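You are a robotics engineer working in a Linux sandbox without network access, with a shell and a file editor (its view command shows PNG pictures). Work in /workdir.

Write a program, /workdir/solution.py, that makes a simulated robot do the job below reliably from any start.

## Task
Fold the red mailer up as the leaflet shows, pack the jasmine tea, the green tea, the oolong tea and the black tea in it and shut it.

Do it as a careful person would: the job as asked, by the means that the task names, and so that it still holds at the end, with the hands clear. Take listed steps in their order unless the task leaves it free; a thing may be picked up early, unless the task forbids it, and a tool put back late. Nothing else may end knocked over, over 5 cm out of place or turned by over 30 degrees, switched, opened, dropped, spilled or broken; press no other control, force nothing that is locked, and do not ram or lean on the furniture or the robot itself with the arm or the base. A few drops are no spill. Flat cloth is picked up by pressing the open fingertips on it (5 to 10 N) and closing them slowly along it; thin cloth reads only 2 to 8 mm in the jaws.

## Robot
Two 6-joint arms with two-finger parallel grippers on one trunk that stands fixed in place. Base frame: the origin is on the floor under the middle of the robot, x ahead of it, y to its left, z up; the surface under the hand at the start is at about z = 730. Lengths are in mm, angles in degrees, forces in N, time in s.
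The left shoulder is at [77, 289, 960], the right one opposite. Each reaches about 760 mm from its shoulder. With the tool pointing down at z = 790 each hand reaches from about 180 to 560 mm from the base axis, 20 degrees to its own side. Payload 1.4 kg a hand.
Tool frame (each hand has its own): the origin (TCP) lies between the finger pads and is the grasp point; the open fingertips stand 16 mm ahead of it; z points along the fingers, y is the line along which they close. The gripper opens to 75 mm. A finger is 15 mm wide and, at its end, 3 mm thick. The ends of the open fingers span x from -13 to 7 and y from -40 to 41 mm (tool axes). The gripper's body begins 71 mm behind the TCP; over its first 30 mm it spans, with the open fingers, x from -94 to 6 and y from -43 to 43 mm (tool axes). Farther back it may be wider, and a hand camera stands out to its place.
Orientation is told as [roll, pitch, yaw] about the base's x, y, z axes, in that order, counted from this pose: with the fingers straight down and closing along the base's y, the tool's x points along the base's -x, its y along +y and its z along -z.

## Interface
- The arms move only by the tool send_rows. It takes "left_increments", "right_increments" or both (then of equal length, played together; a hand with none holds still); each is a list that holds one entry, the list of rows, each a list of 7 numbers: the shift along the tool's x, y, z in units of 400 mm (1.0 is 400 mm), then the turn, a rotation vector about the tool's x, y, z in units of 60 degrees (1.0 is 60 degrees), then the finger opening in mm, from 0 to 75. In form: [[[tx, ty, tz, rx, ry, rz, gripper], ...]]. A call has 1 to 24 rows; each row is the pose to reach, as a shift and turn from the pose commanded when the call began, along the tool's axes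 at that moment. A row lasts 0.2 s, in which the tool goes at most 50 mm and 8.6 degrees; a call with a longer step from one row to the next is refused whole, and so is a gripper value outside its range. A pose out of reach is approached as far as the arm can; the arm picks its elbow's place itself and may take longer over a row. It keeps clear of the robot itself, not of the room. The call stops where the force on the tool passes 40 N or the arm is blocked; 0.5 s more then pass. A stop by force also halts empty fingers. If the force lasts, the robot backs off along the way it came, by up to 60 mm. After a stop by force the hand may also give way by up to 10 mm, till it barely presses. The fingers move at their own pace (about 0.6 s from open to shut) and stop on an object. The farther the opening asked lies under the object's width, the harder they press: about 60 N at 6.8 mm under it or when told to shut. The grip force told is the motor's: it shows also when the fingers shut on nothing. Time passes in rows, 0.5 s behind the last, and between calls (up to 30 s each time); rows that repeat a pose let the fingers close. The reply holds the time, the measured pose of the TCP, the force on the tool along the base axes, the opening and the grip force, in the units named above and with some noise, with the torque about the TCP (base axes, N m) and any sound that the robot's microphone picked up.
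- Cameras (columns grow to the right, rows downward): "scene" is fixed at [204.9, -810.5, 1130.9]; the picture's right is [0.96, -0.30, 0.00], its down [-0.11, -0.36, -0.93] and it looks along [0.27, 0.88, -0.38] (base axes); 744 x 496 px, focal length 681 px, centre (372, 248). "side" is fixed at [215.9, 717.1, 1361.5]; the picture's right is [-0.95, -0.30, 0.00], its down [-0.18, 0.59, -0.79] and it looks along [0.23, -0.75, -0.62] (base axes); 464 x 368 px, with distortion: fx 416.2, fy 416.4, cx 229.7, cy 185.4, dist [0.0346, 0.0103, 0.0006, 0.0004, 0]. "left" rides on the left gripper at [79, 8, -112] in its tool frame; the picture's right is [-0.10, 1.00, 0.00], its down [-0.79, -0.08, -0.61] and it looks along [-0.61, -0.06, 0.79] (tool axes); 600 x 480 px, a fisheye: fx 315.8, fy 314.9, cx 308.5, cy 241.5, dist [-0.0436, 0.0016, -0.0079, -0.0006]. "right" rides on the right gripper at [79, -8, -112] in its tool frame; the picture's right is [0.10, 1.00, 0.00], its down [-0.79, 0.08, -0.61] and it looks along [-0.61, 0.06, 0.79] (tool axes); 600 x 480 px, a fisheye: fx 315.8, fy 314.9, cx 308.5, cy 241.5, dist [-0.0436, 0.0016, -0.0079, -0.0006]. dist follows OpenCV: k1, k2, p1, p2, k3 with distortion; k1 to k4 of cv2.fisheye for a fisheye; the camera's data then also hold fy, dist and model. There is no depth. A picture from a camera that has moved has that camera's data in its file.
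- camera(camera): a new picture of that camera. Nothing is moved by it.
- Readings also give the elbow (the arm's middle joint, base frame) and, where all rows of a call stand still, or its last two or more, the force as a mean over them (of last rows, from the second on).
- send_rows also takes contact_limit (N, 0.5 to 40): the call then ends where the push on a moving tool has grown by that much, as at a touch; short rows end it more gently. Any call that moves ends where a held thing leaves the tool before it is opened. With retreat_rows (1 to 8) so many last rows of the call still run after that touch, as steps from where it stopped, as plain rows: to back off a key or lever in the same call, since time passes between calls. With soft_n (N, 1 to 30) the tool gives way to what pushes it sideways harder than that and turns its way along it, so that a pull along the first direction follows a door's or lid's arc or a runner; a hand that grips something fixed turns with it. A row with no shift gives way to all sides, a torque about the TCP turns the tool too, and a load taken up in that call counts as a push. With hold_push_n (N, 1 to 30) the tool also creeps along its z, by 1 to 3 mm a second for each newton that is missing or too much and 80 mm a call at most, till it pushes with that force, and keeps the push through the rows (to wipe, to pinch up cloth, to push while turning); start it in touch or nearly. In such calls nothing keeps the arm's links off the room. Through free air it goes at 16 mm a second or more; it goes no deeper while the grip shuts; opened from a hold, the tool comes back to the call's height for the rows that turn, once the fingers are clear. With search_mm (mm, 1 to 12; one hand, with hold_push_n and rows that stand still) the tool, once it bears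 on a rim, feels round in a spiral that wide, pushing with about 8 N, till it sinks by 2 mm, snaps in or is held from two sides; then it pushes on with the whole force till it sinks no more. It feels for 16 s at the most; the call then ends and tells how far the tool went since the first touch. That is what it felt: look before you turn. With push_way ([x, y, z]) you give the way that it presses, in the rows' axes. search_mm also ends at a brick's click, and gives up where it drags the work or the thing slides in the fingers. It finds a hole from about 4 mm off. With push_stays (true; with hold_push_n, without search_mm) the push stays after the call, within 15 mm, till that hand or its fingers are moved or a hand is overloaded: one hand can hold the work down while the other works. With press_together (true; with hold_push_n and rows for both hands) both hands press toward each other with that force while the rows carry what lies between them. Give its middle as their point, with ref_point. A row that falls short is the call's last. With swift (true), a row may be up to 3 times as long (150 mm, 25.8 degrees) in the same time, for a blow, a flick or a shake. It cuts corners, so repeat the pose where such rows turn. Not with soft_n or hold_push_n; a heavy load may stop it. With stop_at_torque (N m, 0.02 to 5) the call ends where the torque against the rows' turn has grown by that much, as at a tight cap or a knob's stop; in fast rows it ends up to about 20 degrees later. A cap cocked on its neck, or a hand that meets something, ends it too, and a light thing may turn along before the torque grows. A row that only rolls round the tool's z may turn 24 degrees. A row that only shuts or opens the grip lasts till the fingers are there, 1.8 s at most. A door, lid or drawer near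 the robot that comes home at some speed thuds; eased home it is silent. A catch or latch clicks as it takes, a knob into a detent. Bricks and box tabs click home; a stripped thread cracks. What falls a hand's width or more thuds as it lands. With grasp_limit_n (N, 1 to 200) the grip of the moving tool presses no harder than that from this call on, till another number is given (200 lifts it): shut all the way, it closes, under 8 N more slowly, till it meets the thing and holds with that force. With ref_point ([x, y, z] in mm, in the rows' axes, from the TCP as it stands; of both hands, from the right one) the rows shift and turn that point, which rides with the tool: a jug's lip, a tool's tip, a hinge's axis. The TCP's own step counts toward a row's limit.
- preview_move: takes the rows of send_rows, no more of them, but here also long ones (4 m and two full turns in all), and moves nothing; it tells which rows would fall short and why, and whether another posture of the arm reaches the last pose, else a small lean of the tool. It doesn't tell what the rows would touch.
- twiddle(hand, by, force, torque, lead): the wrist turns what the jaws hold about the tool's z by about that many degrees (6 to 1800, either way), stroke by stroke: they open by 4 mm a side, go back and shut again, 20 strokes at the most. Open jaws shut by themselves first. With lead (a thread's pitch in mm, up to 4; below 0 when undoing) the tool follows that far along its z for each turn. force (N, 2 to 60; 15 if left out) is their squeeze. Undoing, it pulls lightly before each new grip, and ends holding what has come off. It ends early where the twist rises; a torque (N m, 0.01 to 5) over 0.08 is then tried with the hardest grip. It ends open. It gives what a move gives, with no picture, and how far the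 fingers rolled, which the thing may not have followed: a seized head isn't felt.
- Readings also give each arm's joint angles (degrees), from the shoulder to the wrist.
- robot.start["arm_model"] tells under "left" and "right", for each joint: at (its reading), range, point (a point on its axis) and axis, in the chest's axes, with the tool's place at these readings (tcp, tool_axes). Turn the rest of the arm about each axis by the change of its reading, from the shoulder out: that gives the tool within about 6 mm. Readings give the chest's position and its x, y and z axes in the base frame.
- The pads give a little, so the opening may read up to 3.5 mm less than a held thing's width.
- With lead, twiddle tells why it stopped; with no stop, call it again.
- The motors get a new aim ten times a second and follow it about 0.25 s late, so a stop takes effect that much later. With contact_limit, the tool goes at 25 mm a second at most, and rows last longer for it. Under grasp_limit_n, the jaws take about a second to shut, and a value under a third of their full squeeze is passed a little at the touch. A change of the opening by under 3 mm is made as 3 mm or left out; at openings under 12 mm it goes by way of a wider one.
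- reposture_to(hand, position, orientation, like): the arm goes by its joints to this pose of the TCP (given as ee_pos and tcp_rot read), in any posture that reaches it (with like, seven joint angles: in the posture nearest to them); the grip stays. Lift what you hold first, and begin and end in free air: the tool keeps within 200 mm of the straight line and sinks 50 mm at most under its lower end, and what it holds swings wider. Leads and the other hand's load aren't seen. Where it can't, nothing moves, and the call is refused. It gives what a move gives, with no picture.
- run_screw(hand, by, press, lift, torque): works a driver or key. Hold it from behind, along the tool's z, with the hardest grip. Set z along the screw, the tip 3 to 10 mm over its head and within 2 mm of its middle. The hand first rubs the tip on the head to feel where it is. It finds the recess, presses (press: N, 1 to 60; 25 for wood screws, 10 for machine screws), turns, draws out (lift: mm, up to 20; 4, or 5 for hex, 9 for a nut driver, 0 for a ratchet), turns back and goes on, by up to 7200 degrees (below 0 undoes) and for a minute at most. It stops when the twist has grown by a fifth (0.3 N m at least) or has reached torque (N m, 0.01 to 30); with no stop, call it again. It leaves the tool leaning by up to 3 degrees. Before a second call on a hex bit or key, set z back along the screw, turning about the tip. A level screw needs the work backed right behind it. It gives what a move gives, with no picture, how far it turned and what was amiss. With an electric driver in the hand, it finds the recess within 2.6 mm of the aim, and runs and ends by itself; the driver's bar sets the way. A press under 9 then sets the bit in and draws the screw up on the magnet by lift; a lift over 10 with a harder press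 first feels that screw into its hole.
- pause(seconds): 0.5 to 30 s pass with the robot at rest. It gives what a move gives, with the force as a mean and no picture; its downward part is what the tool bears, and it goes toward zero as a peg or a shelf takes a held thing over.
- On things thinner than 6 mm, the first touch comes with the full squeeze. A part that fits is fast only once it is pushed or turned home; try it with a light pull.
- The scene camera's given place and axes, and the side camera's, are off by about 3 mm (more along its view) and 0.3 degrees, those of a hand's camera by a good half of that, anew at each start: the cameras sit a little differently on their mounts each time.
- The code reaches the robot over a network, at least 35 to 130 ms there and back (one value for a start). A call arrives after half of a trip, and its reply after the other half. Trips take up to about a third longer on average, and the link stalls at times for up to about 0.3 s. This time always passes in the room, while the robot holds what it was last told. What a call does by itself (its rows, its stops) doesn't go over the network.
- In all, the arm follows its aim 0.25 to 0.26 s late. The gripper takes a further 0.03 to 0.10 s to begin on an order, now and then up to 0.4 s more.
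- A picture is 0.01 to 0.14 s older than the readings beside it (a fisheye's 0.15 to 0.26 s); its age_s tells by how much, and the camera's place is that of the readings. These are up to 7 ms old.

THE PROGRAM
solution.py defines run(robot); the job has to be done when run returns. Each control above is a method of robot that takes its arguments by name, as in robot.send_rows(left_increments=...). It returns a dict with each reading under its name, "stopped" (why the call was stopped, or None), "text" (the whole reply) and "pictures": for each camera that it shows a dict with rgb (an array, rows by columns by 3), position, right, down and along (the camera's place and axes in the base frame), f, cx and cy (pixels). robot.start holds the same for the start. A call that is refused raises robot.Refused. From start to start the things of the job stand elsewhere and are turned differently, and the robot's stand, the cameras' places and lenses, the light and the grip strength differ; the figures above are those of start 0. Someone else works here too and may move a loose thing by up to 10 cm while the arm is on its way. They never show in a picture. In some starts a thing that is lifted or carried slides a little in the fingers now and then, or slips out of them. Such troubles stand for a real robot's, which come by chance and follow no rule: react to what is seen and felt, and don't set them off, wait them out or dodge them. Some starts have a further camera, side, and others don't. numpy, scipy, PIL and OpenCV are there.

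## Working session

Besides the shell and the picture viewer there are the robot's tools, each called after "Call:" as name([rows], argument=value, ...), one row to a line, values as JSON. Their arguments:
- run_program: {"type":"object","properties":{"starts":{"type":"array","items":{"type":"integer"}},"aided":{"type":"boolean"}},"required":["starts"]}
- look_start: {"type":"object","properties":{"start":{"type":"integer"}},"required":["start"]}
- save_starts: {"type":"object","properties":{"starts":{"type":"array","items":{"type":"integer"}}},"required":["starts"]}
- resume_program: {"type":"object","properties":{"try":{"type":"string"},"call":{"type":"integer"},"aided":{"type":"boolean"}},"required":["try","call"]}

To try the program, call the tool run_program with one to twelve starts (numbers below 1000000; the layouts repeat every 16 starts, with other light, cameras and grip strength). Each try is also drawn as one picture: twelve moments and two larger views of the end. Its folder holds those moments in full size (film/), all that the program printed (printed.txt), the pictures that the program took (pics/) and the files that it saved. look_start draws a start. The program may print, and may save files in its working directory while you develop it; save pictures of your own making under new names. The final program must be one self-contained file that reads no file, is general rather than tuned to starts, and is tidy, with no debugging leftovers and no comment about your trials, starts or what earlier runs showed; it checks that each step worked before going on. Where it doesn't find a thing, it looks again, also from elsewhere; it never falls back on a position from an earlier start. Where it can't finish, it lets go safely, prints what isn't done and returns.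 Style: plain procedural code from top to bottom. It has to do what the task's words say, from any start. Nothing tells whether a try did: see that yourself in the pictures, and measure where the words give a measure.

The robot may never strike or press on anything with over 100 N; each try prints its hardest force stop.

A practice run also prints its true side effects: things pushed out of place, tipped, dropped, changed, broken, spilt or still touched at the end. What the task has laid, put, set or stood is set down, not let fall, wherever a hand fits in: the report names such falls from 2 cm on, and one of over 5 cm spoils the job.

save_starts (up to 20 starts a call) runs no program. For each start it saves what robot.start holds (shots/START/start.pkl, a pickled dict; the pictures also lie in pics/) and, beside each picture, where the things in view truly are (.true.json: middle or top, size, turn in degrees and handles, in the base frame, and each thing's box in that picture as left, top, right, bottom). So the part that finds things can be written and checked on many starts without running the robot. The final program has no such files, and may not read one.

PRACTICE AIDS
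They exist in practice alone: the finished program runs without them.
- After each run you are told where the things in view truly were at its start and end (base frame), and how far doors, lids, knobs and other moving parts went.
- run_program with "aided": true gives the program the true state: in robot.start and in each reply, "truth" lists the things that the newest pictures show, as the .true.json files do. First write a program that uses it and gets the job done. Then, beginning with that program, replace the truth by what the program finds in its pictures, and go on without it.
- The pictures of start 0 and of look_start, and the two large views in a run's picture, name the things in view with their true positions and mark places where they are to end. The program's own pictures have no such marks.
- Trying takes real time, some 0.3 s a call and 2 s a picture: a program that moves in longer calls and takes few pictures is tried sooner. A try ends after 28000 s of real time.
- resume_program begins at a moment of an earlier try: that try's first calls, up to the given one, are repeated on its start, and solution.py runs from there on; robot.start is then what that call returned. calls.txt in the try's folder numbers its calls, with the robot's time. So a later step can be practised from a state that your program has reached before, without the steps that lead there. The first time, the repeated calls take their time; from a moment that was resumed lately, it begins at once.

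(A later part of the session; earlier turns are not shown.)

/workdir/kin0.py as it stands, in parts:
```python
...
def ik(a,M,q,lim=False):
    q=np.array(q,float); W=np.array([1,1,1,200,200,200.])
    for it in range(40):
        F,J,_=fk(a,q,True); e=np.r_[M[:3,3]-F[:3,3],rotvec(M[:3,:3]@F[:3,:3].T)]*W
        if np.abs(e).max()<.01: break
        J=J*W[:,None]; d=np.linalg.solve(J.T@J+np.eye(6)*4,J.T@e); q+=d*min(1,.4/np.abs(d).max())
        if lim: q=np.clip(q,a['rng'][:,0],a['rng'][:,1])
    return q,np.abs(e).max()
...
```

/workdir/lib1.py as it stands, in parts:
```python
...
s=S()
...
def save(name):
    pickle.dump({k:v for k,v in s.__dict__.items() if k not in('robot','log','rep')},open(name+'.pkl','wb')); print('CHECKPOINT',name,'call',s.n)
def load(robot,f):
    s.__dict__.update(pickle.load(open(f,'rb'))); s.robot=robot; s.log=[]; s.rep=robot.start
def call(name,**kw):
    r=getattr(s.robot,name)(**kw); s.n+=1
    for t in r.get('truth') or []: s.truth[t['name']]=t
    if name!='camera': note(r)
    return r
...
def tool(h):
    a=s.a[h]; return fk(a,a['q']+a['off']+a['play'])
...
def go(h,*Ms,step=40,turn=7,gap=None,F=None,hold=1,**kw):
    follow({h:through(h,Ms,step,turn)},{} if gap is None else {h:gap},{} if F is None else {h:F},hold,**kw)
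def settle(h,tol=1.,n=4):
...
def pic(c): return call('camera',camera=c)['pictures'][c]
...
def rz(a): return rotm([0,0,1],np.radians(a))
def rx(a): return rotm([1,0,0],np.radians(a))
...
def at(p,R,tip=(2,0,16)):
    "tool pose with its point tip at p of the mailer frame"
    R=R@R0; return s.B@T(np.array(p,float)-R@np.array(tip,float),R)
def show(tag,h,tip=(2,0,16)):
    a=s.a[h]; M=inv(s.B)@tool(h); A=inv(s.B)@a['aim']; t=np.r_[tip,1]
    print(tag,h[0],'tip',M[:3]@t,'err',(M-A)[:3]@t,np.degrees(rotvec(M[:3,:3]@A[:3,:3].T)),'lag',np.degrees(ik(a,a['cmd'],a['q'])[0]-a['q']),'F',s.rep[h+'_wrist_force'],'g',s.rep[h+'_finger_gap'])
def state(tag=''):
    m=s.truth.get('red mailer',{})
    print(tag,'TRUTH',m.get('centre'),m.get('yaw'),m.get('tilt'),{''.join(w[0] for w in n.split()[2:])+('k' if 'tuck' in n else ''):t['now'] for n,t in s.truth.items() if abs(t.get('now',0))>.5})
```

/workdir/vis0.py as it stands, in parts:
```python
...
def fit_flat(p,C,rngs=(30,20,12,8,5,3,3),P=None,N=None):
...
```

Call:
resume_program(try="007_start0", call=32, aided=true)

```text
start 0: the program crashed; ended at 82 s after 47 calls; force stops 0; side effects: present front is still touched; picture: runs/009_start0/film.png
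truly, at the start (base frame, mm): red mailer middle [413.0, -2.0, 731.0], turned -88.0 degrees; jasmine tea middle [325.0, 313.0, 740.0], turned -120.0 degrees; red mailer inside top [417.0, -2.0, 732.0], turned -88.0 degrees; green tea middle [300.0, -216.0, 740.0], turned 145.0 degrees; oolong tea middle [523.0, 220.0, 740.0], turned 164.0 degrees; black tea middle [454.0, -304.0, 740.0], turned 18.0 degrees; red mailer right inner wall middle [420.0, -187.0, 731.0], turned to 0.0 degrees (shut 90.0, open 0.0); red mailer right front ear middle [333.0, -119.0, 731.0], turned to -0.0 degrees (shut 90.0, open 0.0); red mailer right wall top middle [419.0, -155.0, 731.0], turned to 0.0 degrees (shut 90.0, open 0.0); red mailer right outer wall middle [418.0, -123.0, 731.0], turned to -0.0 degrees (shut 90.0, open 0.0); red mailer left front ear middle [325.0, 109.0, 731.0], turned to -0.0 degrees (shut 90.0, open 0.0); red mailer left outer wall middle [408.0, 119.0, 731.0], turned to -0.0 degrees (shut 90.0, open 0.0); red mailer front wall middle [328.0, -5.0, 731.0], turned to 0.0 degrees (shut 90.0, open 0.0); red mailer left wall top middle [407.0, 151.0, 731.0], turned to 0.0 degrees (shut 90.0, open 0.0); red mailer left inner wall middle [406.0, 183.0, 731.0], turned to 0.0 degrees (shut 90.0, open 0.0); red mailer right back ear middle [501.0, -113.0, 731.0], turned to 0.0 degrees (shut 90.0, open 0.0)
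truly, at the end (base frame, mm): red mailer middle [413.0, -2.0, 731.0], turned -88.0 degrees; jasmine tea middle [325.0, 313.0, 740.0], turned -120.0 degrees; red mailer inside top [417.0, -1.0, 733.0], turned -88.0 degrees; green tea middle [300.0, -216.0, 740.0], turned 145.0 degrees; oolong tea middle [523.0, 220.0, 740.0], turned 164.0 degrees; black tea middle [454.0, -304.0, 740.0], turned 18.0 degrees; red mailer right front ear middle [333.0, -119.0, 731.0], turned to 0.0 degrees (shut 90.0, open 0.0); red mailer front wall middle [328.0, -5.0, 731.0], turned to 0.0 degrees (shut 90.0, open 0.0); red mailer right outer wall middle [418.0, -123.0, 731.0], turned to 0.0 degrees (shut 90.0, open 0.0); red mailer left front ear middle [325.0, 109.0, 731.0], turned to 0.0 degrees (shut 90.0, open 0.0); red mailer right wall top middle [419.0, -155.0, 731.0], turned to -0.0 degrees (shut 90.0, open 0.0); red mailer right inner wall middle [420.0, -187.0, 731.0], turned to -0.0 degrees (shut 90.0, open 0.0); red mailer left outer wall middle [408.0, 120.0, 731.0], turned to 0.0 degrees (shut 90.0, open 0.0); red mailer left wall top middle [407.0, 152.0, 731.0], turned to -0.0 degrees (shut 90.0, open 0.0); red mailer right back ear middle [501.0, -112.0, 731.0], turned to -0.0 degrees (shut 90.0, open 0.0); red mailer left inner wall middle [406.0, 183.0, 731.0], turned to -0.0 degrees (shut 90.0, open 0.0)
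truly, parts that move: red mailer right inner wall turns from 90 (shut) to 0 (open) degrees: 0 at the start, 0 to 0 on the way, -0 at the end; red mailer right front ear turns from 90 (shut) to 0 (open) degrees: -0 at the start, -0 to 9.5 on the way, 0 at the end; red mailer right wall top turns from 90 (shut) to 0 (open) degrees: 0 at the start, 0 to 0 on the way, -0 at the end; red mailer right outer wall turns from 90 (shut) to 0 (open) degrees: -0 at the start, -0 to -0 on the way, 0 at the end; red mailer left front ear turns from 90 (shut) to 0 (open) degrees: -0 at the start, -0 to -0 on the way, 0 at the end; red mailer left outer wall turns from 90 (shut) to 0 (open) degrees: -0 at the start, -0 to -0 on the way, 0 at the end; red mailer front wall turns from 90 (shut) to 0 (open) degrees: 0 at the start, 0 to 0 on the way, 0 at the end; red mailer left wall top turns from 90 (shut) to 0 (open) degrees: 0 at the start, 0 to 0 on the way, -0 at the end
RUTH [413.0, -2.0, 731.0] -88.0 0 {'rfe': 2.2}
12 r tip [ -77.6 -120.7   10.6] err [ 2.4 19.2 -0.2] [ 3.9 -0.2 -0.1] lag [ 0.4 -1.7 -0.8 -0.5 -0.7  0.9] F [1.9, -0.7, -3.3] g 75.0
 TRUTH [413.0, -2.0, 731.0] -88.0 0 {'rfe': 1.0}
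local 0.15 101 [-1.2  0.8  1.8]
('in', 7, 0, 4) r tip [ -81.2 -138.8   -1.3] err [-1.2  2.2 -1.3] [0.  0.  0.2] lag [ 1.   1.  -1.5 -2.2 -2.9  1.8] F [-5.2, -8.1, 3.4] g 75.0
2 r tip [ -80.6 -138.5    0. ] err [-0.6  2.4 -1.8] [ 0.1 -0.   0.2] lag [ 0.9 -1.9 -1.4 -1.3 -2.4  1.5] F [-1.3, -4.1, -3.4] g 75.0
 TRUTH [413.0, -2.0, 731.0] -88.0 0 {'rfe': 1.0}
5 r tip [ -80.8 -138.6    0.8] err [-0.8  2.2 -3.7] [0.  0.1 0.2] lag [ 0.9 -2.2 -1.4 -1.1 -2.3  1.6] F [-0.7, -4.3, -4.3] g 75.0
 TRUTH [413.0, -2.0, 731.0] -88.0 0 {'rfe': 2.0}
12 r tip [ -80.5 -138.2    7.7] err [-0.5  1.7 -3.1] [ 0.   0.1 -0.1] lag [ 1.  -2.2 -1.4 -1.2 -2.4  1.4] F [-0.2, -2.3, -4.5] g 75.0
 TRUTH [413.0, -2.0, 731.0] -88.0 0 {'rfe': 9.5}
  ! 72 the right forearm leant on something, up to 6 N
  ! 73 the right forearm leant on something, up to 11 N
  ! 74 the right forearm leant on something, up to 6 N
  ! 75 the right forearm leant on something, up to 8 N
  ! 76 the right forearm leant on something, up to 10 N
  ! 77 the right forearm leant on something, up to 10 N
local 0.18 94 [ 6.5 -3.3  1.8]
  ! 79 right hand out of reach, approached as far as the arm can: row 3 (row 3: the arm would meet the other arm; short by 13.0 mm and 2.0 degrees)
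  ! 79 the right forearm leant on something, up to 11 N
Traceback (most recent call last):
  File "solution.py", line 16, in run
    go('right',at([-80,-146,0],R,t),step=3,hold=2,F=[0,0,-1])
    ~~^^^^^^^^^^^^^^^^^^^^^^^^^^^^^^^^^^^^^^^^^^^^^^^^^^^^^^^
  File "/workdir/lib1.py", line 88, in go
    follow({h:through(h,Ms,step,turn)},{} if gap is None else {h:gap},{} if F is None else {h:F},hold,**kw)
    ~~~~~~^^^^^^^^^^^^^^^^^^^^^^^^^^^^^^^^^^^^^^^^^^^^^^^^^^^^^^^^^^^^^^^^^^^^^^^^^^^^^^^^^^^^^^^^^^^^^^^^^
  File "/workdir/lib1.py", line 80, in follow
    send(cmds,G,**kw)
    ~~~~^^^^^^^^^^^^^
  File "/workdir/lib1.py", line 62, in send
    if r['stopped'] or 'short by' in r['text']: raise RuntimeError('stopped')
                                                ^^^^^^^^^^^^^^^^^^^^^^^^^^^^^
RuntimeError: stopped
```

```bash
cd /workdir; cat $(ls -d runs/* | tail -1)/printed.txt | head -28 | cut -c1-150
```

```text
local 0.15 86 [ 1.8 -3.  -0.7]
('in', 0, 0, 4) r tip [ -79.2 -138.8   -1.7] err [ 0.8  2.2 -1.7] [ 1.   0.2 -0.2] lag [ 1.6  1.  -1.5 -2.4 -3.8  2.1] F [-2.1, -8.3, 1.9] g 75.0
2 r tip [ -78.7 -138.6   -0.4] err [ 1.3  2.4 -2.2] [ 1.1  0.1 -0.2] lag [ 1.5 -2.  -1.4 -1.3 -3.1  1.9] F [1.5, -5.5, -3.9] g 75.0
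 TRUTH [413.0, -2.0, 731.0] -88.0 0 {}
5 r tip [ -78.7 -138.5    1.6] err [ 1.3  2.3 -3. ] [ 1.1  0.1 -0.2] lag [ 1.5 -2.1 -1.4 -1.2 -3.1  1.9] F [1.0, -5.0, -4.5] g 75.0
 TRUTH [413.0, -2.0, 731.0] -88.0 0 {'rfe': 2.2}
12 r tip [ -77.6 -120.7   10.6] err [ 2.4 19.2 -0.2] [ 3.9 -0.2 -0.1] lag [ 0.4 -1.7 -0.8 -0.5 -0.7  0.9] F [1.9, -0.7, -3.3] g 75.0
 TRUTH [413.0, -2.0, 731.0] -88.0 0 {'rfe': 1.0}
local 0.15 101 [-1.2  0.8  1.8]
('in', 7, 0, 4) r tip [ -81.2 -138.8   -1.3] err [-1.2  2.2 -1.3] [0.  0.  0.2] lag [ 1.   1.  -1.5 -2.2 -2.9  1.8] F [-5.2, -8.1, 3.4] g 75.0
2 r tip [ -80.6 -138.5    0. ] err [-0.6  2.4 -1.8] [ 0.1 -0.   0.2] lag [ 0.9 -1.9 -1.4 -1.3 -2.4  1.5] F [-1.3, -4.1, -3.4] g 75.0
 TRUTH [413.0, -2.0, 731.0] -88.0 0 {'rfe': 1.0}
5 r tip [ -80.8 -138.6    0.8] err [-0.8  2.2 -3.7] [0.  0.1 0.2] lag [ 0.9 -2.2 -1.4 -1.1 -2.3  1.6] F [-0.7, -4.3, -4.3] g 75.0
 TRUTH [413.0, -2.0, 731.0] -88.0 0 {'rfe': 2.0}
12 r tip [ -80.5 -138.2    7.7] err [-0.5  1.7 -3.1] [ 0.   0.1 -0.1] lag [ 1.  -2.2 -1.4 -1.2 -2.4  1.4] F [-0.2, -2.3, -4.5] g 75.0
 TRUTH [413.0, -2.0, 731.0] -88.0 0 {'rfe': 9.5}
  ! 72 the right forearm leant on something, up to 6 N
  ! 73 the right forearm leant on something, up to 11 N
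  ! 74 the right forearm leant on something, up to 6 N
  ! 75 the right forearm leant on something, up to 8 N
  ! 76 the right forearm leant on something, up to 10 N
  ! 77 the right forearm leant on something, up to 10 N
local 0.18 94 [ 6.5 -3.3  1.8]
  ! 79 right hand out of reach, approached as far as the arm can: row 3 (row 3: the arm would meet the other arm; short by 13.0 mm and 2.0 degrees)
  ! 79 the right forearm leant on something, up to 11 N
Traceback (most recent call last):
```

```bash
cd /workdir; cat >> lib1.py <<'E'
def local(h):
    p=pic(h); C,r,n=fit_flat(p,inv(s.B)@tool(h)@s.a[h]['X'],rngs=(20,12,8,5,3,3)); M=s.B@C@inv(s.a[h]['X']); a=s.a[h]
    print('local',round(r,2),n,(inv(s.B)@(M-tool(h)))[:3]@[0,0,16,1])
    a['off']=ik(a,M,a['q'])[0]-a['q']-a['play']
def cs(a): return np.cos(np.radians(a)),np.sin(np.radians(a))
E
cat > solution.py <<'E'
import sys,os; sys.path.insert(0,'/workdir')
from lib1 import *
def run(robot):
    load(robot,'/workdir/runs/007_start0/c1.pkl')
    go('left',at([0,50,25],rz(-20)),F=[0,0,0]); go('left',at([-75,90,25],rz(0)),gap=75,hold=3); settle('left')
    go('left',at([-75,90,2],rz(0)),step=5,hold=1);go('left',at([-75,90,2],rz(0)),F=[0,0,-15],hold=2)
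    t=(2,-37.5,16); R=rx(10)
    go('right',at([-80,-148,25],R,t),hold=2)
    go('right',at([-80,-148,6],R,t),step=10,hold=3); settle('right'); local('right')
    go('right',at([-80,-146,0],R,t),step=3,hold=2,F=[0,0,-1])
    go('right',at([-80,-141,0],R,t),step=2,hold=3,F=[0,4,-1]);show('in','right',t)
    arc=lambda a,r=52,R=R:at([-80,-89-r*cs(a)[0],r*cs(a)[1]],R,t)
    for a in (5,15,30):
        go('right',arc(a),step=1.5,hold=1,F=[0,3,0]);show(a,'right',t); pic('right');state()
    go('right',arc(30,60),F=[0,0,0],step=3); pic('right');state('released')
    go('right',arc(8,60),gap=75);go('right',arc(8,42),step=5)
    for a in (45,70,90,110,130):
        R=rx(max(10,min(a-40,55)))
        go('right',*[arc(b,42,R) for b in np.linspace(max(8,a-70),a,8)],step=8,hold=2);show(a,'right',t); pic('right');state()
        go('right',*[arc(b,42,R) for b in np.linspace(a,max(8,a-60),8)],step=8,hold=2); pic('right');state('released')
    call('pause',seconds=20);pic('right');state('later')
    pic('scene')
E
```

```text
(no output)
```

Call:
resume_program(try="007_start0", call=32, aided=true)

```text
start 0: the program ran to its end; ended at 111 s after 50 calls; force stops 0; side effects: present front is still touched; present left front ear is still touched; picture: runs/010_start0/film.png
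truly, at the start (base frame, mm): red mailer middle [413.0, -2.0, 731.0], turned -88.0 degrees; jasmine tea middle [325.0, 313.0, 740.0], turned -120.0 degrees; red mailer inside top [417.0, -2.0, 732.0], turned -88.0 degrees; green tea middle [300.0, -216.0, 740.0], turned 145.0 degrees; oolong tea middle [523.0, 220.0, 740.0], turned 164.0 degrees; black tea middle [454.0, -304.0, 740.0], turned 18.0 degrees; red mailer right inner wall middle [420.0, -187.0, 731.0], turned to 0.0 degrees (shut 90.0, open 0.0); red mailer right front ear middle [333.0, -119.0, 731.0], turned to -0.0 degrees (shut 90.0, open 0.0); red mailer right wall top middle [419.0, -155.0, 731.0], turned to 0.0 degrees (shut 90.0, open 0.0); red mailer right outer wall middle [418.0, -123.0, 731.0], turned to -0.0 degrees (shut 90.0, open 0.0); red mailer left front ear middle [325.0, 109.0, 731.0], turned to -0.0 degrees (shut 90.0, open 0.0); red mailer left outer wall middle [408.0, 119.0, 731.0], turned to -0.0 degrees (shut 90.0, open 0.0); red mailer front wall middle [328.0, -5.0, 731.0], turned to 0.0 degrees (shut 90.0, open 0.0); red mailer left wall top middle [407.0, 151.0, 731.0], turned to 0.0 degrees (shut 90.0, open 0.0); red mailer left inner wall middle [406.0, 183.0, 731.0], turned to 0.0 degrees (shut 90.0, open 0.0); red mailer right back ear middle [501.0, -113.0, 731.0], turned to 0.0 degrees (shut 90.0, open 0.0)
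truly, at the end (base frame, mm): red mailer middle [413.0, -2.0, 731.0], turned -88.0 degrees; jasmine tea middle [325.0, 313.0, 740.0], turned -120.0 degrees; red mailer inside top [417.0, -2.0, 733.0], turned -88.0 degrees; green tea middle [300.0, -216.0, 740.0], turned 145.0 degrees; oolong tea middle [523.0, 220.0, 740.0], turned 164.0 degrees; black tea middle [454.0, -304.0, 740.0], turned 18.0 degrees; red mailer left front ear middle [325.0, 109.0, 731.0], turned to -0.0 degrees (shut 90.0, open 0.0); red mailer right front ear middle [333.0, -119.0, 734.0], turned to 5.9 degrees (shut 90.0, open 0.0); red mailer left outer wall middle [408.0, 119.0, 731.0], turned to 0.0 degrees (shut 90.0, open 0.0); red mailer front wall middle [328.0, -5.0, 731.0], turned to 0.0 degrees (shut 90.0, open 0.0); red mailer left wall top middle [407.0, 151.0, 731.0], turned to -0.0 degrees (shut 90.0, open 0.0); red mailer right outer wall middle [418.0, -124.0, 731.0], turned to -0.0 degrees (shut 90.0, open 0.0); red mailer left inner wall middle [406.0, 183.0, 731.0], turned to -0.0 degrees (shut 90.0, open 0.0); red mailer right wall top middle [419.0, -156.0, 731.0], turned to -0.0 degrees (shut 90.0, open 0.0); red mailer right inner wall middle [420.0, -187.0, 731.0], turned to -0.0 degrees (shut 90.0, open 0.0); red mailer left back ear middle [493.0, 115.0, 731.0], turned to -0.0 degrees (shut 90.0, open 0.0)
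truly, parts that move: red mailer right inner wall turns from 90 (shut) to 0 (open) degrees: 0 at the start, 0 to 0 on the way, -0 at the end; red mailer right front ear turns from 90 (shut) to 0 (open) degrees: -0 at the start, -0 to 26.4 on the way, 5.9 at the end; red mailer right wall top turns from 90 (shut) to 0 (open) degrees: 0 at the start, 0 to 0 on the way, -0 at the end; red mailer right outer wall turns from 90 (shut) to 0 (open) degrees: -0 at the start, -0 to -0 on the way, -0 at the end; red mailer left front ear turns from 90 (shut) to 0 (open) degrees: -0 at the start, -0 to -0 on the way, -0 at the end; red mailer left outer wall turns from 90 (shut) to 0 (open) degrees: -0 at the start, -0 to -0 on the way, 0 at the end; red mailer front wall turns from 90 (shut) to 0 (open) degrees: 0 at the start, 0 to 0 on the way, 0 at the end; red mailer left wall top turns from 90 (shut) to 0 (open) degrees: 0 at the start, 0 to 0 on the way, -0 at the end
local 0.11 102 [ 0.7 -2.1  0.9]
in r tip [ -81.1 -138.9   -0.9] err [-1.1  2.1 -0.9] [0.7 0.1 0.1] lag [ 1.1  1.3 -1.6 -1.2 -3.2  1.7] F [-5.3, -7.0, 1.8] g 75.0
5 r tip [ -80.6 -138.6    2.4] err [-0.6  2.2 -2.1] [0.7 0.1 0.1] lag [ 1.  -1.8 -1.4 -0.4 -2.6  1.6] F [0.3, -3.8, -3.7] g 75.0
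 TRUTH [413.0, -2.0, 731.0] -88.0 0 {'rfe': 2.3}
15 r tip [ -80.2 -138.2   10.7] err [-0.2  1.  -2.8] [0.7 0.1 0.1] lag [ 1.1 -1.9 -1.5 -0.3 -2.6  1.7] F [0.0, -3.1, -4.4] g 75.0
 TRUTH [413.0, -2.0, 731.0] -88.0 0 {'rfe': 11.1}
30 r tip [ -80.5 -134.    24.3] err [-0.5  0.1 -1.7] [0.7 0.2 0.1] lag [ 1.3 -1.6 -1.6 -0.5 -2.5  1.8] F [0.1, -4.1, -3.6] g 75.0
 TRUTH [413.0, -2.0, 731.0] -88.0 0 {'rfe': 26.4}
released TRUTH [413.0, -2.0, 731.0] -88.0 0 {'rfe': 7.2}
45 r tip [ -80.  -121.7   27.8] err [ 0.  -3.  -1.9] [-0.5  0.2 -0.2] lag [ 0.6 -1.7 -0.9  0.8  0.6  0.8] F [0.6, -2.2, -3.8] g 75.0
 TRUTH [413.0, -2.0, 731.0] -88.0 0 {'rfe': 9.3}
released TRUTH [413.0, -2.0, 731.0] -88.0 0 {'rfe': 4.3}
70 r tip [ -82.  -102.9   38.3] err [-2.   0.4 -1.2] [-0.5  0.3  0.2] lag [ 0.4 -1.6 -0.8  0.5  0.6  1.1] F [0.1, -0.5, -3.7] g 75.0
 TRUTH [413.0, -2.0, 731.0] -88.0 0 {'rfe': 6.0}
released TRUTH [413.0, -2.0, 731.0] -88.0 0 {'rfe': 4.0}
90 r tip [-83.6 -90.8  38.7] err [-3.6 -1.8 -3.3] [-0.8  0.4  0.4] lag [ 0.6 -1.6  0.7 -1.4  0.3  1.3] F [5.1, -1.1, -2.2] g 75.0
 TRUTH [413.0, -2.0, 731.0] -88.0 0 {'rfe': 5.9}
released TRUTH [413.0, -2.0, 731.0] -88.0 0 {'rfe': 5.9}
110 r tip [-81.2 -76.1  36.8] err [-1.2 -1.4 -2.7] [-0.5  0.3  0. ] lag [ 0.4  1.   1.  -1.2  0.6  1.1] F [1.2, -1.0, 3.2] g 75.0
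 TRUTH [413.0, -2.0, 731.0] -88.0 0 {'rfe': 5.9}
released TRUTH [413.0, -2.0, 731.0] -88.0 0 {'rfe': 5.9}
130 r tip [-83.6 -63.3  29.9] err [-3.6 -1.3 -2.2] [0.  0.6 0.1] lag [ 0.5  1.1  0.6 -0.9  1.   1. ] F [0.2, -2.8, 2.8] g 75.0
 TRUTH [413.0, -2.0, 731.0] -88.0 0 {'rfe': 5.9}
released TRUTH [413.0, -2.0, 731.0] -88.0 0 {'rfe': 5.9}
later TRUTH [413.0, -2.0, 731.0] -88.0 0 {'rfe': 5.9}
```

```bash
cd /workdir; python3 - <<'E'
s=open('solution.py').read()
i=s.index("    for a in (5,15,30)")
s=s[:i]+'''    go('right',*[arc(a) for a in (10,20,30,40)],step=2,hold=1,F=[0,3,0]);show(40,'right',t); pic('right');state()
    R=rx(45)
    go('right',arc(45,50,R),F=[0,1,0],step=3);go('right',arc(45,40,R),F=[0,0,0],step=3); pic('right');state('under')
    lo=45
    for a in (60,90,110,130,150):
        R=rx(45)
        go('right',*[arc(b,40,R) for b in np.linspace(lo,a,6)],step=8,hold=2);show(a,'right',t); pic('right');state()
        lo=a-50
        go('right',*[arc(b,40,R) for b in np.linspace(a,lo,6)],step=8,hold=2); pic('right');state('released')
        if a==90: call('pause',seconds=20);pic('right');state('later')
    pic('scene')
'''
open('solution.py','w').write(s)
E
```

```text
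(no output)
```

Call:
resume_program(try="007_start0", call=32, aided=true)

```text
start 0: the program ran to its end; ended at 102 s after 39 calls; force stops 0; side effects: present front is still touched; present left front ear is still touched; picture: runs/011_start0/film.png
truly, at the start (base frame, mm): red mailer middle [413.0, -2.0, 731.0], turned -88.0 degrees; jasmine tea middle [325.0, 313.0, 740.0], turned -120.0 degrees; red mailer inside top [417.0, -2.0, 732.0], turned -88.0 degrees; green tea middle [300.0, -216.0, 740.0], turned 145.0 degrees; oolong tea middle [523.0, 220.0, 740.0], turned 164.0 degrees; black tea middle [454.0, -304.0, 740.0], turned 18.0 degrees; red mailer right inner wall middle [420.0, -187.0, 731.0], turned to 0.0 degrees (shut 90.0, open 0.0); red mailer right front ear middle [333.0, -119.0, 731.0], turned to -0.0 degrees (shut 90.0, open 0.0); red mailer right wall top middle [419.0, -155.0, 731.0], turned to 0.0 degrees (shut 90.0, open 0.0); red mailer right outer wall middle [418.0, -123.0, 731.0], turned to -0.0 degrees (shut 90.0, open 0.0); red mailer left front ear middle [325.0, 109.0, 731.0], turned to -0.0 degrees (shut 90.0, open 0.0); red mailer left outer wall middle [408.0, 119.0, 731.0], turned to -0.0 degrees (shut 90.0, open 0.0); red mailer front wall middle [328.0, -5.0, 731.0], turned to 0.0 degrees (shut 90.0, open 0.0); red mailer left wall top middle [407.0, 151.0, 731.0], turned to 0.0 degrees (shut 90.0, open 0.0); red mailer left inner wall middle [406.0, 183.0, 731.0], turned to 0.0 degrees (shut 90.0, open 0.0); red mailer right back ear middle [501.0, -113.0, 731.0], turned to 0.0 degrees (shut 90.0, open 0.0)
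truly, at the end (base frame, mm): red mailer middle [413.0, -2.0, 731.0], turned -88.0 degrees; jasmine tea middle [325.0, 313.0, 740.0], turned -120.0 degrees; red mailer inside top [417.0, -2.0, 733.0], turned -88.0 degrees; green tea middle [300.0, -216.0, 740.0], turned 145.0 degrees; oolong tea middle [523.0, 220.0, 740.0], turned 164.0 degrees; black tea middle [454.0, -304.0, 740.0], turned 18.0 degrees; red mailer left front ear middle [325.0, 109.0, 731.0], turned to -0.0 degrees (shut 90.0, open 0.0); red mailer left outer wall middle [408.0, 119.0, 731.0], turned to 0.0 degrees (shut 90.0, open 0.0); red mailer right front ear middle [333.0, -119.0, 735.0], turned to 7.9 degrees (shut 90.0, open 0.0); red mailer front wall middle [328.0, -5.0, 731.0], turned to 0.0 degrees (shut 90.0, open 0.0); red mailer left wall top middle [407.0, 151.0, 731.0], turned to -0.0 degrees (shut 90.0, open 0.0); red mailer left inner wall middle [406.0, 183.0, 731.0], turned to -0.0 degrees (shut 90.0, open 0.0); red mailer right outer wall middle [418.0, -123.0, 731.0], turned to -0.0 degrees (shut 90.0, open 0.0); red mailer right wall top middle [419.0, -155.0, 731.0], turned to -0.0 degrees (shut 90.0, open 0.0); red mailer right inner wall middle [420.0, -187.0, 731.0], turned to -0.0 degrees (shut 90.0, open 0.0); red mailer left back ear middle [493.0, 115.0, 731.0], turned to -0.0 degrees (shut 90.0, open 0.0)
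truly, parts that move: red mailer right inner wall turns from 90 (shut) to 0 (open) degrees: 0 at the start, 0 to 0 on the way, -0 at the end; red mailer right front ear turns from 90 (shut) to 0 (open) degrees: -0 at the start, -0 to 9.9 on the way, 7.9 at the end; red mailer right wall top turns from 90 (shut) to 0 (open) degrees: 0 at the start, 0 to 0 on the way, -0 at the end; red mailer right outer wall turns from 90 (shut) to 0 (open) degrees: -0 at the start, -0 to -0 on the way, -0 at the end; red mailer left front ear turns from 90 (shut) to 0 (open) degrees: -0 at the start, -0 to -0 on the way, -0 at the end; red mailer left outer wall turns from 90 (shut) to 0 (open) degrees: -0 at the start, -0 to -0 on the way, 0 at the end; red mailer front wall turns from 90 (shut) to 0 (open) degrees: 0 at the start, 0 to 0 on the way, 0 at the end; red mailer left wall top turns from 90 (shut) to 0 (open) degrees: 0 at the start, 0 to 0 on the way, -0 at the end
local 0.11 102 [ 0.5 -2.2  0.6]
in r tip [ -81.6 -139.    -1.1] err [-1.6  2.  -1.1] [0.4 0.5 0.1] lag [ 1.1  1.  -1.2 -1.7 -3.2  1.6] F [-4.8, -7.7, 2.5] g 75.0
40 r tip [ -78.  -117.5   34.3] err [ 2.  11.4  0.9] [ 2.1 -0.3  0.1] lag [ 0.4 -1.6 -0.8 -0.2  0.3  0.9] F [-0.8, -0.3, -4.0] g 75.0
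 TRUTH [413.0, -2.0, 731.0] -88.0 0 {'rfe': 9.9}
under TRUTH [413.0, -2.0, 731.0] -88.0 0 {'rfe': 9.9}
60 r tip [ -77.5 -109.7   34.9] err [ 2.5 -0.7  0.3] [ 0.2 -0.2 -0.2] lag [ 0.6 -1.5 -0.7 -0.7  0.9  0.8] F [-0.8, -2.0, -2.9] g 75.0
 TRUTH [413.0, -2.0, 731.0] -88.0 0 {'rfe': 9.9}
released TRUTH [413.0, -2.0, 731.0] -88.0 0 {'rfe': 5.5}
90 r tip [-79.3 -89.5  39.8] err [ 0.7 -0.5 -0.2] [ 0.1  0.  -0.3] lag [ 0.5 -1.4 -0.9 -0.6  0.9  0.6] F [1.1, -1.9, -3.0] g 75.0
 TRUTH [413.0, -2.0, 731.0] -88.0 0 {'rfe': 7.9}
released TRUTH [413.0, -2.0, 731.0] -88.0 0 {'rfe': 7.9}
later TRUTH [413.0, -2.0, 731.0] -88.0 0 {'rfe': 7.9}
110 r tip [-81.3 -76.   36.4] err [-1.3 -0.6 -1.2] [ 0.   0.4 -0.1] lag [ 0.4  1.2 -1.1 -0.7  0.8  0.7] F [-4.7, -2.2, 2.8] g 75.0
 TRUTH [413.0, -2.0, 731.0] -88.0 0 {'rfe': 7.9}
released TRUTH [413.0, -2.0, 731.0] -88.0 0 {'rfe': 7.9}
130 r tip [-81.3 -64.5  29.3] err [-1.3 -1.3 -1.3] [ 0.1  0.3 -0.2] lag [ 0.6  1.2 -1.2 -0.5  0.9  0.7] F [-4.3, -2.8, 2.8] g 75.0
 TRUTH [413.0, -2.0, 731.0] -88.0 0 {'rfe': 7.9}
released TRUTH [413.0, -2.0, 731.0] -88.0 0 {'rfe': 7.9}
150 r tip [-81.4 -55.8  18.5] err [-1.4 -1.5 -1.5] [-0.1  0.4 -0.2] lag [ 0.5  1.2 -1.1 -0.8  0.8  0.6] F [-5.7, -2.4, 2.5] g 75.0
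 TRUTH [413.0, -2.0, 731.0] -88.0 0 {'rfe': 7.9}
released TRUTH [413.0, -2.0, 731.0] -88.0 0 {'rfe': 7.9}
```

```bash
cd /workdir; python3 - <<'E'
s=open('solution.py').read()
i=s.index("    go('right',*[arc(a) for a in (10,20,30,40)]"); j=s.index("    lo=45")
s=s[:i]+'''    go('right',*[arc(a) for a in (10,20,28)],step=2,hold=1,F=[0,3,0]);show(40,'right',t); pic('right');state()
    go('right',arc(28,62),F=[0,0,0],step=3); pic('right');state('released')
    R=rx(45)
    go('right',arc(10,62,R));go('right',arc(2,60,R),step=3,hold=2);settle('right');go('right',arc(2,42,R),step=3); pic('right');state('under');show(40,'right',t)
    save('c2')
'''+s[j:].replace('lo=45','lo=2').replace('(60,90,110,130,150)','(45,70,90,110,130)').replace('lo=a-50','lo=max(a-60,2)')
open('solution.py','w').write(s)
E
```

```text
(no output)
```

Call:
resume_program(try="007_start0", call=32, aided=true)

```text
start 0: the program ran to its end; ended at 112 s after 46 calls; force stops 0; side effects: present front is still touched; present right front ear is still touched; present left front ear is still touched; picture: runs/012_start0/film.png
truly, at the start (base frame, mm): red mailer middle [413.0, -2.0, 731.0], turned -88.0 degrees; jasmine tea middle [325.0, 313.0, 740.0], turned -120.0 degrees; red mailer inside top [417.0, -2.0, 732.0], turned -88.0 degrees; green tea middle [300.0, -216.0, 740.0], turned 145.0 degrees; oolong tea middle [523.0, 220.0, 740.0], turned 164.0 degrees; black tea middle [454.0, -304.0, 740.0], turned 18.0 degrees; red mailer right inner wall middle [420.0, -187.0, 731.0], turned to 0.0 degrees (shut 90.0, open 0.0); red mailer right front ear middle [333.0, -119.0, 731.0], turned to -0.0 degrees (shut 90.0, open 0.0); red mailer right wall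 top middle [419.0, -155.0, 731.0], turned to 0.0 degrees (shut 90.0, open 0.0); red mailer right outer wall middle [418.0, -123.0, 731.0], turned to -0.0 degrees (shut 90.0, open 0.0); red mailer left front ear middle [325.0, 109.0, 731.0], turned to -0.0 degrees (shut 90.0, open 0.0); red mailer left outer wall middle [408.0, 119.0, 731.0], turned to -0.0 degrees (shut 90.0, open 0.0); red mailer front wall middle [328.0, -5.0, 731.0], turned to 0.0 degrees (shut 90.0, open 0.0); red mailer left wall top middle [407.0, 151.0, 731.0], turned to 0.0 degrees (shut 90.0, open 0.0); red mailer left inner wall middle [406.0, 183.0, 731.0], turned to 0.0 degrees (shut 90.0, open 0.0); red mailer right back ear middle [501.0, -113.0, 731.0], turned to 0.0 degrees (shut 90.0, open 0.0)
truly, at the end (base frame, mm): red mailer middle [413.0, -2.0, 731.0], turned -88.0 degrees; jasmine tea middle [325.0, 313.0, 740.0], turned -120.0 degrees; red mailer inside top [417.0, -2.0, 733.0], turned -88.0 degrees; green tea middle [300.0, -216.0, 740.0], turned 145.0 degrees; oolong tea middle [523.0, 220.0, 740.0], turned 164.0 degrees; black tea middle [454.0, -304.0, 740.0], turned 18.0 degrees; red mailer left front ear middle [325.0, 109.0, 731.0], turned to -0.0 degrees (shut 90.0, open 0.0); red mailer right front ear middle [333.0, -103.0, 755.0], turned to 69.8 degrees (shut 90.0, open 0.0); red mailer left outer wall middle [408.0, 119.0, 731.0], turned to 0.0 degrees (shut 90.0, open 0.0); red mailer front wall middle [328.0, -5.0, 731.0], turned to 0.0 degrees (shut 90.0, open 0.0); red mailer left wall top middle [407.0, 151.0, 731.0], turned to -0.0 degrees (shut 90.0, open 0.0); red mailer right outer wall middle [418.0, -123.0, 731.0], turned to -0.0 degrees (shut 90.0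, open 0.0); red mailer left inner wall middle [406.0, 183.0, 731.0], turned to -0.0 degrees (shut 90.0, open 0.0); red mailer right wall top middle [419.0, -155.0, 731.0], turned to -0.0 degrees (shut 90.0, open 0.0); red mailer right inner wall middle [420.0, -187.0, 731.0], turned to -0.0 degrees (shut 90.0, open 0.0); red mailer left back ear middle [493.0, 115.0, 731.0], turned to -0.0 degrees (shut 90.0, open 0.0)
truly, parts that move: red mailer right inner wall turns from 90 (shut) to 0 (open) degrees: 0 at the start, 0 to 0 on the way, -0 at the end; red mailer right front ear turns from 90 (shut) to 0 (open) degrees: -0 at the start, -0 to 128.7 on the way, 69.8 at the end; red mailer right wall top turns from 90 (shut) to 0 (open) degrees: 0 at the start, 0 to 0 on the way, -0 at the end; red mailer right outer wall turns from 90 (shut) to 0 (open) degrees: -0 at the start, -0 to -0 on the way, -0 at the end; red mailer left front ear turns from 90 (shut) to 0 (open) degrees: -0 at the start, -0 to -0 on the way, -0 at the end; red mailer left outer wall turns from 90 (shut) to 0 (open) degrees: -0 at the start, -0 to -0 on the way, 0 at the end; red mailer front wall turns from 90 (shut) to 0 (open) degrees: 0 at the start, 0 to 0 on the way, 0 at the end; red mailer left wall top turns from 90 (shut) to 0 (open) degrees: 0 at the start, 0 to 0 on the way, -0 at the end
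local 0.13 106 [ 1.3 -1.4  1.7]
in r tip [ -82.7 -138.6    0.1] err [-2.7  2.4  0.1] [ 0.7  0.7 -0. ] lag [ 1.1  1.3 -1.3 -1.9 -2.9  1.5] F [-4.8, -7.0, 4.5] g 75.0
40 r tip [ -81.8 -134.3   22.8] err [-1.8  0.6 -1.6] [ 0.8  0.5 -0.2] lag [ 1.2 -1.7 -1.6 -0.7 -2.3  1.6] F [-0.6, -4.2, -3.5] g 75.0
 TRUTH [413.0, -2.0, 731.0] -88.0 0 {'rfe': 23.6}
released TRUTH [413.0, -2.0, 731.0] -88.0 0 {'rfe': 5.8}
under TRUTH [413.0, -2.0, 731.0] -88.0 0 {'rfe': 10.5}
40 r tip [ -82.1 -134.9    0.5] err [-2.1 -3.9 -1. ] [-0.5  0.4 -0.3] lag [ 0.8 -1.3  0.6 -1.3  0.3  1. ] F [5.0, -2.4, -2.4] g 75.0
CHECKPOINT c2 call 55
45 r tip [ -79.7 -119.9   26.4] err [ 0.3 -2.6 -1.9] [-0.4 -0.1 -0.2] lag [ 0.6 -1.5 -1.   0.9  0.3  1. ] F [-0.2, -1.4, -4.4] g 75.0
 TRUTH [413.0, -2.0, 731.0] -88.0 0 {'rfe': 43.2}
released TRUTH [413.0, -2.0, 731.0] -88.0 0 {'rfe': 19.4}
70 r tip [ -81.4 -106.7   35. ] err [-1.4 -4.  -2.6] [-0.6  0.4 -0.4] lag [ 0.8 -1.5 -1.1 -1.   0.3  1. ] F [0.9, -2.0, -4.3] g 75.0
 TRUTH [413.0, -2.0, 731.0] -88.0 0 {'rfe': 64.2}
released TRUTH [413.0, -2.0, 731.0] -88.0 0 {'rfe': 31.2}
90 r tip [-79.3 -92.8  38.6] err [ 0.7 -3.8 -1.4] [-0.6 -0.2 -0.3] lag [ 0.7 -1.2 -1.1 -0.8  0.2  1. ] F [-0.3, -2.7, -3.4] g 75.0
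 TRUTH [413.0, -2.0, 731.0] -88.0 0 {'rfe': 85.4}
released TRUTH [413.0, -2.0, 731.0] -88.0 0 {'rfe': 42.9}
later TRUTH [413.0, -2.0, 731.0] -88.0 0 {'rfe': 42.8}
110 r tip [-79.5 -78.6  35.2] err [ 0.5 -3.3 -2.4] [-0.3  0.2 -0.2] lag [ 0.8  0.9 -0.8 -1.1  0.6  1.1] F [-3.8, -3.1, 1.6] g 75.0
 TRUTH [413.0, -2.0, 731.0] -88.0 0 {'rfe': 106.9}
released TRUTH [413.0, -2.0, 731.0] -88.0 0 {'rfe': 54.4}
130 r tip [-82.8 -66.3  28.2] err [-2.8 -3.  -2.5] [-0.2  0.9 -0.3] lag [ 0.7  1.  -1.1 -1.1  0.9  0.8] F [-3.9, -2.8, 2.5] g 75.0
 TRUTH [413.0, -2.0, 731.0] -88.0 0 {'rfe': 128.7}
released TRUTH [413.0, -2.0, 731.0] -88.0 0 {'rfe': 69.8}
```

```bash
cd /workdir
python3 - <<'E'
open('solution.py','w').write('''import sys,os; sys.path.insert(0,'/workdir')
from lib1 import *
def run(robot):
    load(robot,'/workdir/runs/012_start0/c2.pkl')
    t=(2,-37.5,16); R=rx(45)
    arc=lambda a,r=52,R=R:at([-80,-89-r*cs(a)[0],r*cs(a)[1]+2],R,t)
    lo=2
    for a in (150,165,178):
        go('right',*[arc(b,42,R) for b in np.linspace(lo,a,12)],step=10,hold=2);show(a,'right',t); pic('right');state()
        if a==178: go('right',arc(a,42,R),F=[0,0,-5],hold=2);show(a,'right',t); pic('right');pic('scene');state()
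        lo=60
        go('right',*[arc(b,42,R) for b in np.linspace(a,lo,8)],step=10,hold=2,F=[0,0,0]); pic('right');state('released')
    go('right',arc(60,80),arc(110,80),arc(110,40,rx(0)),step=15)
    for a in (70,45,20):
        go('right',*[arc(b,40,rx(0)) for b in np.linspace(110,a,8)],step=10,hold=2); pic('right');state('back %d'%a)
        go('right',*[arc(b,40,rx(0)) for b in np.linspace(a,110,8)],step=10,hold=2); pic('right');state('released')
''')
E
```

```text
(no output)
```

Call:
resume_program(try="012_start0", call=55, aided=true)

```text
start 0: the program ran to its end; ended at 103 s after 28 calls; force stops 0; side effects: present front is still touched; present left front ear is still touched; picture: runs/013_start0/film.png
truly, at the start (base frame, mm): red mailer middle [413.0, -2.0, 731.0], turned -88.0 degrees; jasmine tea middle [325.0, 313.0, 740.0], turned -120.0 degrees; red mailer inside top [417.0, -2.0, 732.0], turned -88.0 degrees; green tea middle [300.0, -216.0, 740.0], turned 145.0 degrees; oolong tea middle [523.0, 220.0, 740.0], turned 164.0 degrees; black tea middle [454.0, -304.0, 740.0], turned 18.0 degrees; red mailer right inner wall middle [420.0, -187.0, 731.0], turned to 0.0 degrees (shut 90.0, open 0.0); red mailer right front ear middle [333.0, -119.0, 731.0], turned to -0.0 degrees (shut 90.0, open 0.0); red mailer right wall top middle [419.0, -155.0, 731.0], turned to 0.0 degrees (shut 90.0, open 0.0); red mailer right outer wall middle [418.0, -123.0, 731.0], turned to -0.0 degrees (shut 90.0, open 0.0); red mailer left front ear middle [325.0, 109.0, 731.0], turned to -0.0 degrees (shut 90.0, open 0.0); red mailer left outer wall middle [408.0, 119.0, 731.0], turned to -0.0 degrees (shut 90.0, open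 0.0); red mailer front wall middle [328.0, -5.0, 731.0], turned to 0.0 degrees (shut 90.0, open 0.0); red mailer left wall top middle [407.0, 151.0, 731.0], turned to 0.0 degrees (shut 90.0, open 0.0); red mailer left inner wall middle [406.0, 183.0, 731.0], turned to 0.0 degrees (shut 90.0, open 0.0); red mailer right back ear middle [501.0, -113.0, 731.0], turned to 0.0 degrees (shut 90.0, open 0.0)
truly, at the end (base frame, mm): red mailer middle [413.0, -2.0, 731.0], turned -88.0 degrees; jasmine tea middle [325.0, 313.0, 740.0], turned -120.0 degrees; red mailer inside top [417.0, -1.0, 733.0], turned -88.0 degrees; green tea middle [300.0, -216.0, 740.0], turned 145.0 degrees; oolong tea middle [523.0, 220.0, 740.0], turned 164.0 degrees; black tea middle [454.0, -304.0, 740.0], turned 18.0 degrees; red mailer left front ear middle [325.0, 109.0, 731.0], turned to -0.0 degrees (shut 90.0, open 0.0); red mailer right front ear middle [334.0, -111.0, 749.0], turned to 46.3 degrees (shut 90.0, open 0.0); red mailer front wall middle [328.0, -5.0, 731.0], turned to 0.0 degrees (shut 90.0, open 0.0); red mailer left outer wall middle [408.0, 120.0, 731.0], turned to 0.0 degrees (shut 90.0, open 0.0); red mailer left wall top middle [407.0, 152.0, 731.0], turned to -0.0 degrees (shut 90.0, open 0.0); red mailer right outer wall middle [418.0, -123.0, 731.0], turned to 0.0 degrees (shut 90.0, open 0.0); red mailer left inner wall middle [406.0, 183.0, 731.0], turned to -0.0 degrees (shut 90.0, open 0.0); red mailer right wall top middle [420.0, -155.0, 731.0], turned to -0.0 degrees (shut 90.0, open 0.0); red mailer left back ear middle [493.0, 116.0, 731.0], turned to 0.0 degrees (shut 90.0, open 0.0); red mailer right inner wall middle [421.0, -187.0, 731.0], turned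 to -0.0 degrees (shut 90.0, open 0.0)
truly, parts that move: red mailer right inner wall turns from 90 (shut) to 0 (open) degrees: 0 at the start, 0 to 0 on the way, -0 at the end; red mailer right front ear turns from 90 (shut) to 0 (open) degrees: -0 at the start, -0 to 172 on the way, 46.3 at the end; red mailer right wall top turns from 90 (shut) to 0 (open) degrees: 0 at the start, 0 to 0 on the way, -0 at the end; red mailer right outer wall turns from 90 (shut) to 0 (open) degrees: -0 at the start, -0 to -0 on the way, 0 at the end; red mailer left front ear turns from 90 (shut) to 0 (open) degrees: -0 at the start, -0.1 to -0 on the way, -0 at the end; red mailer left outer wall turns from 90 (shut) to 0 (open) degrees: -0 at the start, -0 to -0 on the way, 0 at the end; red mailer front wall turns from 90 (shut) to 0 (open) degrees: 0 at the start, 0 to 0 on the way, 0 at the end; red mailer left wall top turns from 90 (shut) to 0 (open) degrees: 0 at the start, 0 to 0 on the way, -0 at the end
150 r tip [-83.  -55.1  22.2] err [-3.  -2.5 -0.8] [-0.2  0.9 -0.1] lag [ 0.6  1.3 -1.  -1.6  0.9  0.9] F [-3.8, -3.3, 3.5] g 75.0
 TRUTH [413.0, -2.0, 731.0] -88.0 0 {'rfe': 148.7}
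released TRUTH [413.0, -2.0, 731.0] -88.0 0 {'rfe': 77.7}
165 r tip [-82.2 -49.2  12.6] err [-2.2 -0.8 -0.3] [0.1 0.6 0. ] lag [ 0.5  1.3 -1.  -1.2  1.1  0.8] F [-4.9, -3.4, 3.7] g 75.0
 TRUTH [413.0, -2.0, 731.0] -88.0 0 {'rfe': 165.6}
released TRUTH [413.0, -2.0, 731.0] -88.0 0 {'rfe': 88.2}
178 r tip [-83.3 -48.    7.7] err [-3.3 -1.   4.2] [ 0.3  1.1 -0.1] lag [ 0.6  2.  -1.  -2.2  1.4  0.7] F [-5.0, -5.1, 7.4] g 75.0
 TRUTH [413.0, -2.0, 731.0] -88.0 0 {'rfe': 172.0}
178 r tip [-83.4 -49.3   6.1] err [-3.4 -2.3  2.6] [-0.2  1.2 -0.3] lag [ 0.6  3.  -0.3 -1.5  4.3 -0.3] F [-4.8, -5.2, 12.2] g 74.5
 TRUTH [413.0, -2.0, 731.0] -88.0 0 {'rfe': 172.0}
released TRUTH [413.0, -2.0, 731.0] -88.0 0 {'rfe': 98.7}
  ! 71 the right forearm leant on something, up to 6 N
  ! 72 the right forearm leant on something, up to 4 N
back 70 TRUTH [413.0, -2.0, 731.0] -88.0 0 {'rfe': 57.0}
  ! 74 the right forearm leant on something, up to 6 N
released TRUTH [413.0, -2.0, 731.0] -88.0 0 {'rfe': 78.7}
  ! 76 the right forearm leant on something, up to 6 N
back 45 TRUTH [413.0, -2.0, 731.0] -88.0 0 {'rfe': 35.5}
  ! 78 the right forearm leant on something, up to 6 N
released TRUTH [413.0, -2.0, 731.0] -88.0 0 {'rfe': 66.4}
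  ! 80 the right forearm leant on something, up to 6 N
back 20 TRUTH [413.0, -2.0, 731.0] -88.0 0 {'rfe': 15.7}
  ! 82 the right forearm leant on something, up to 6 N
released TRUTH [413.0, -2.0, 731.0] -88.0 0 {'rfe': 46.3}
```

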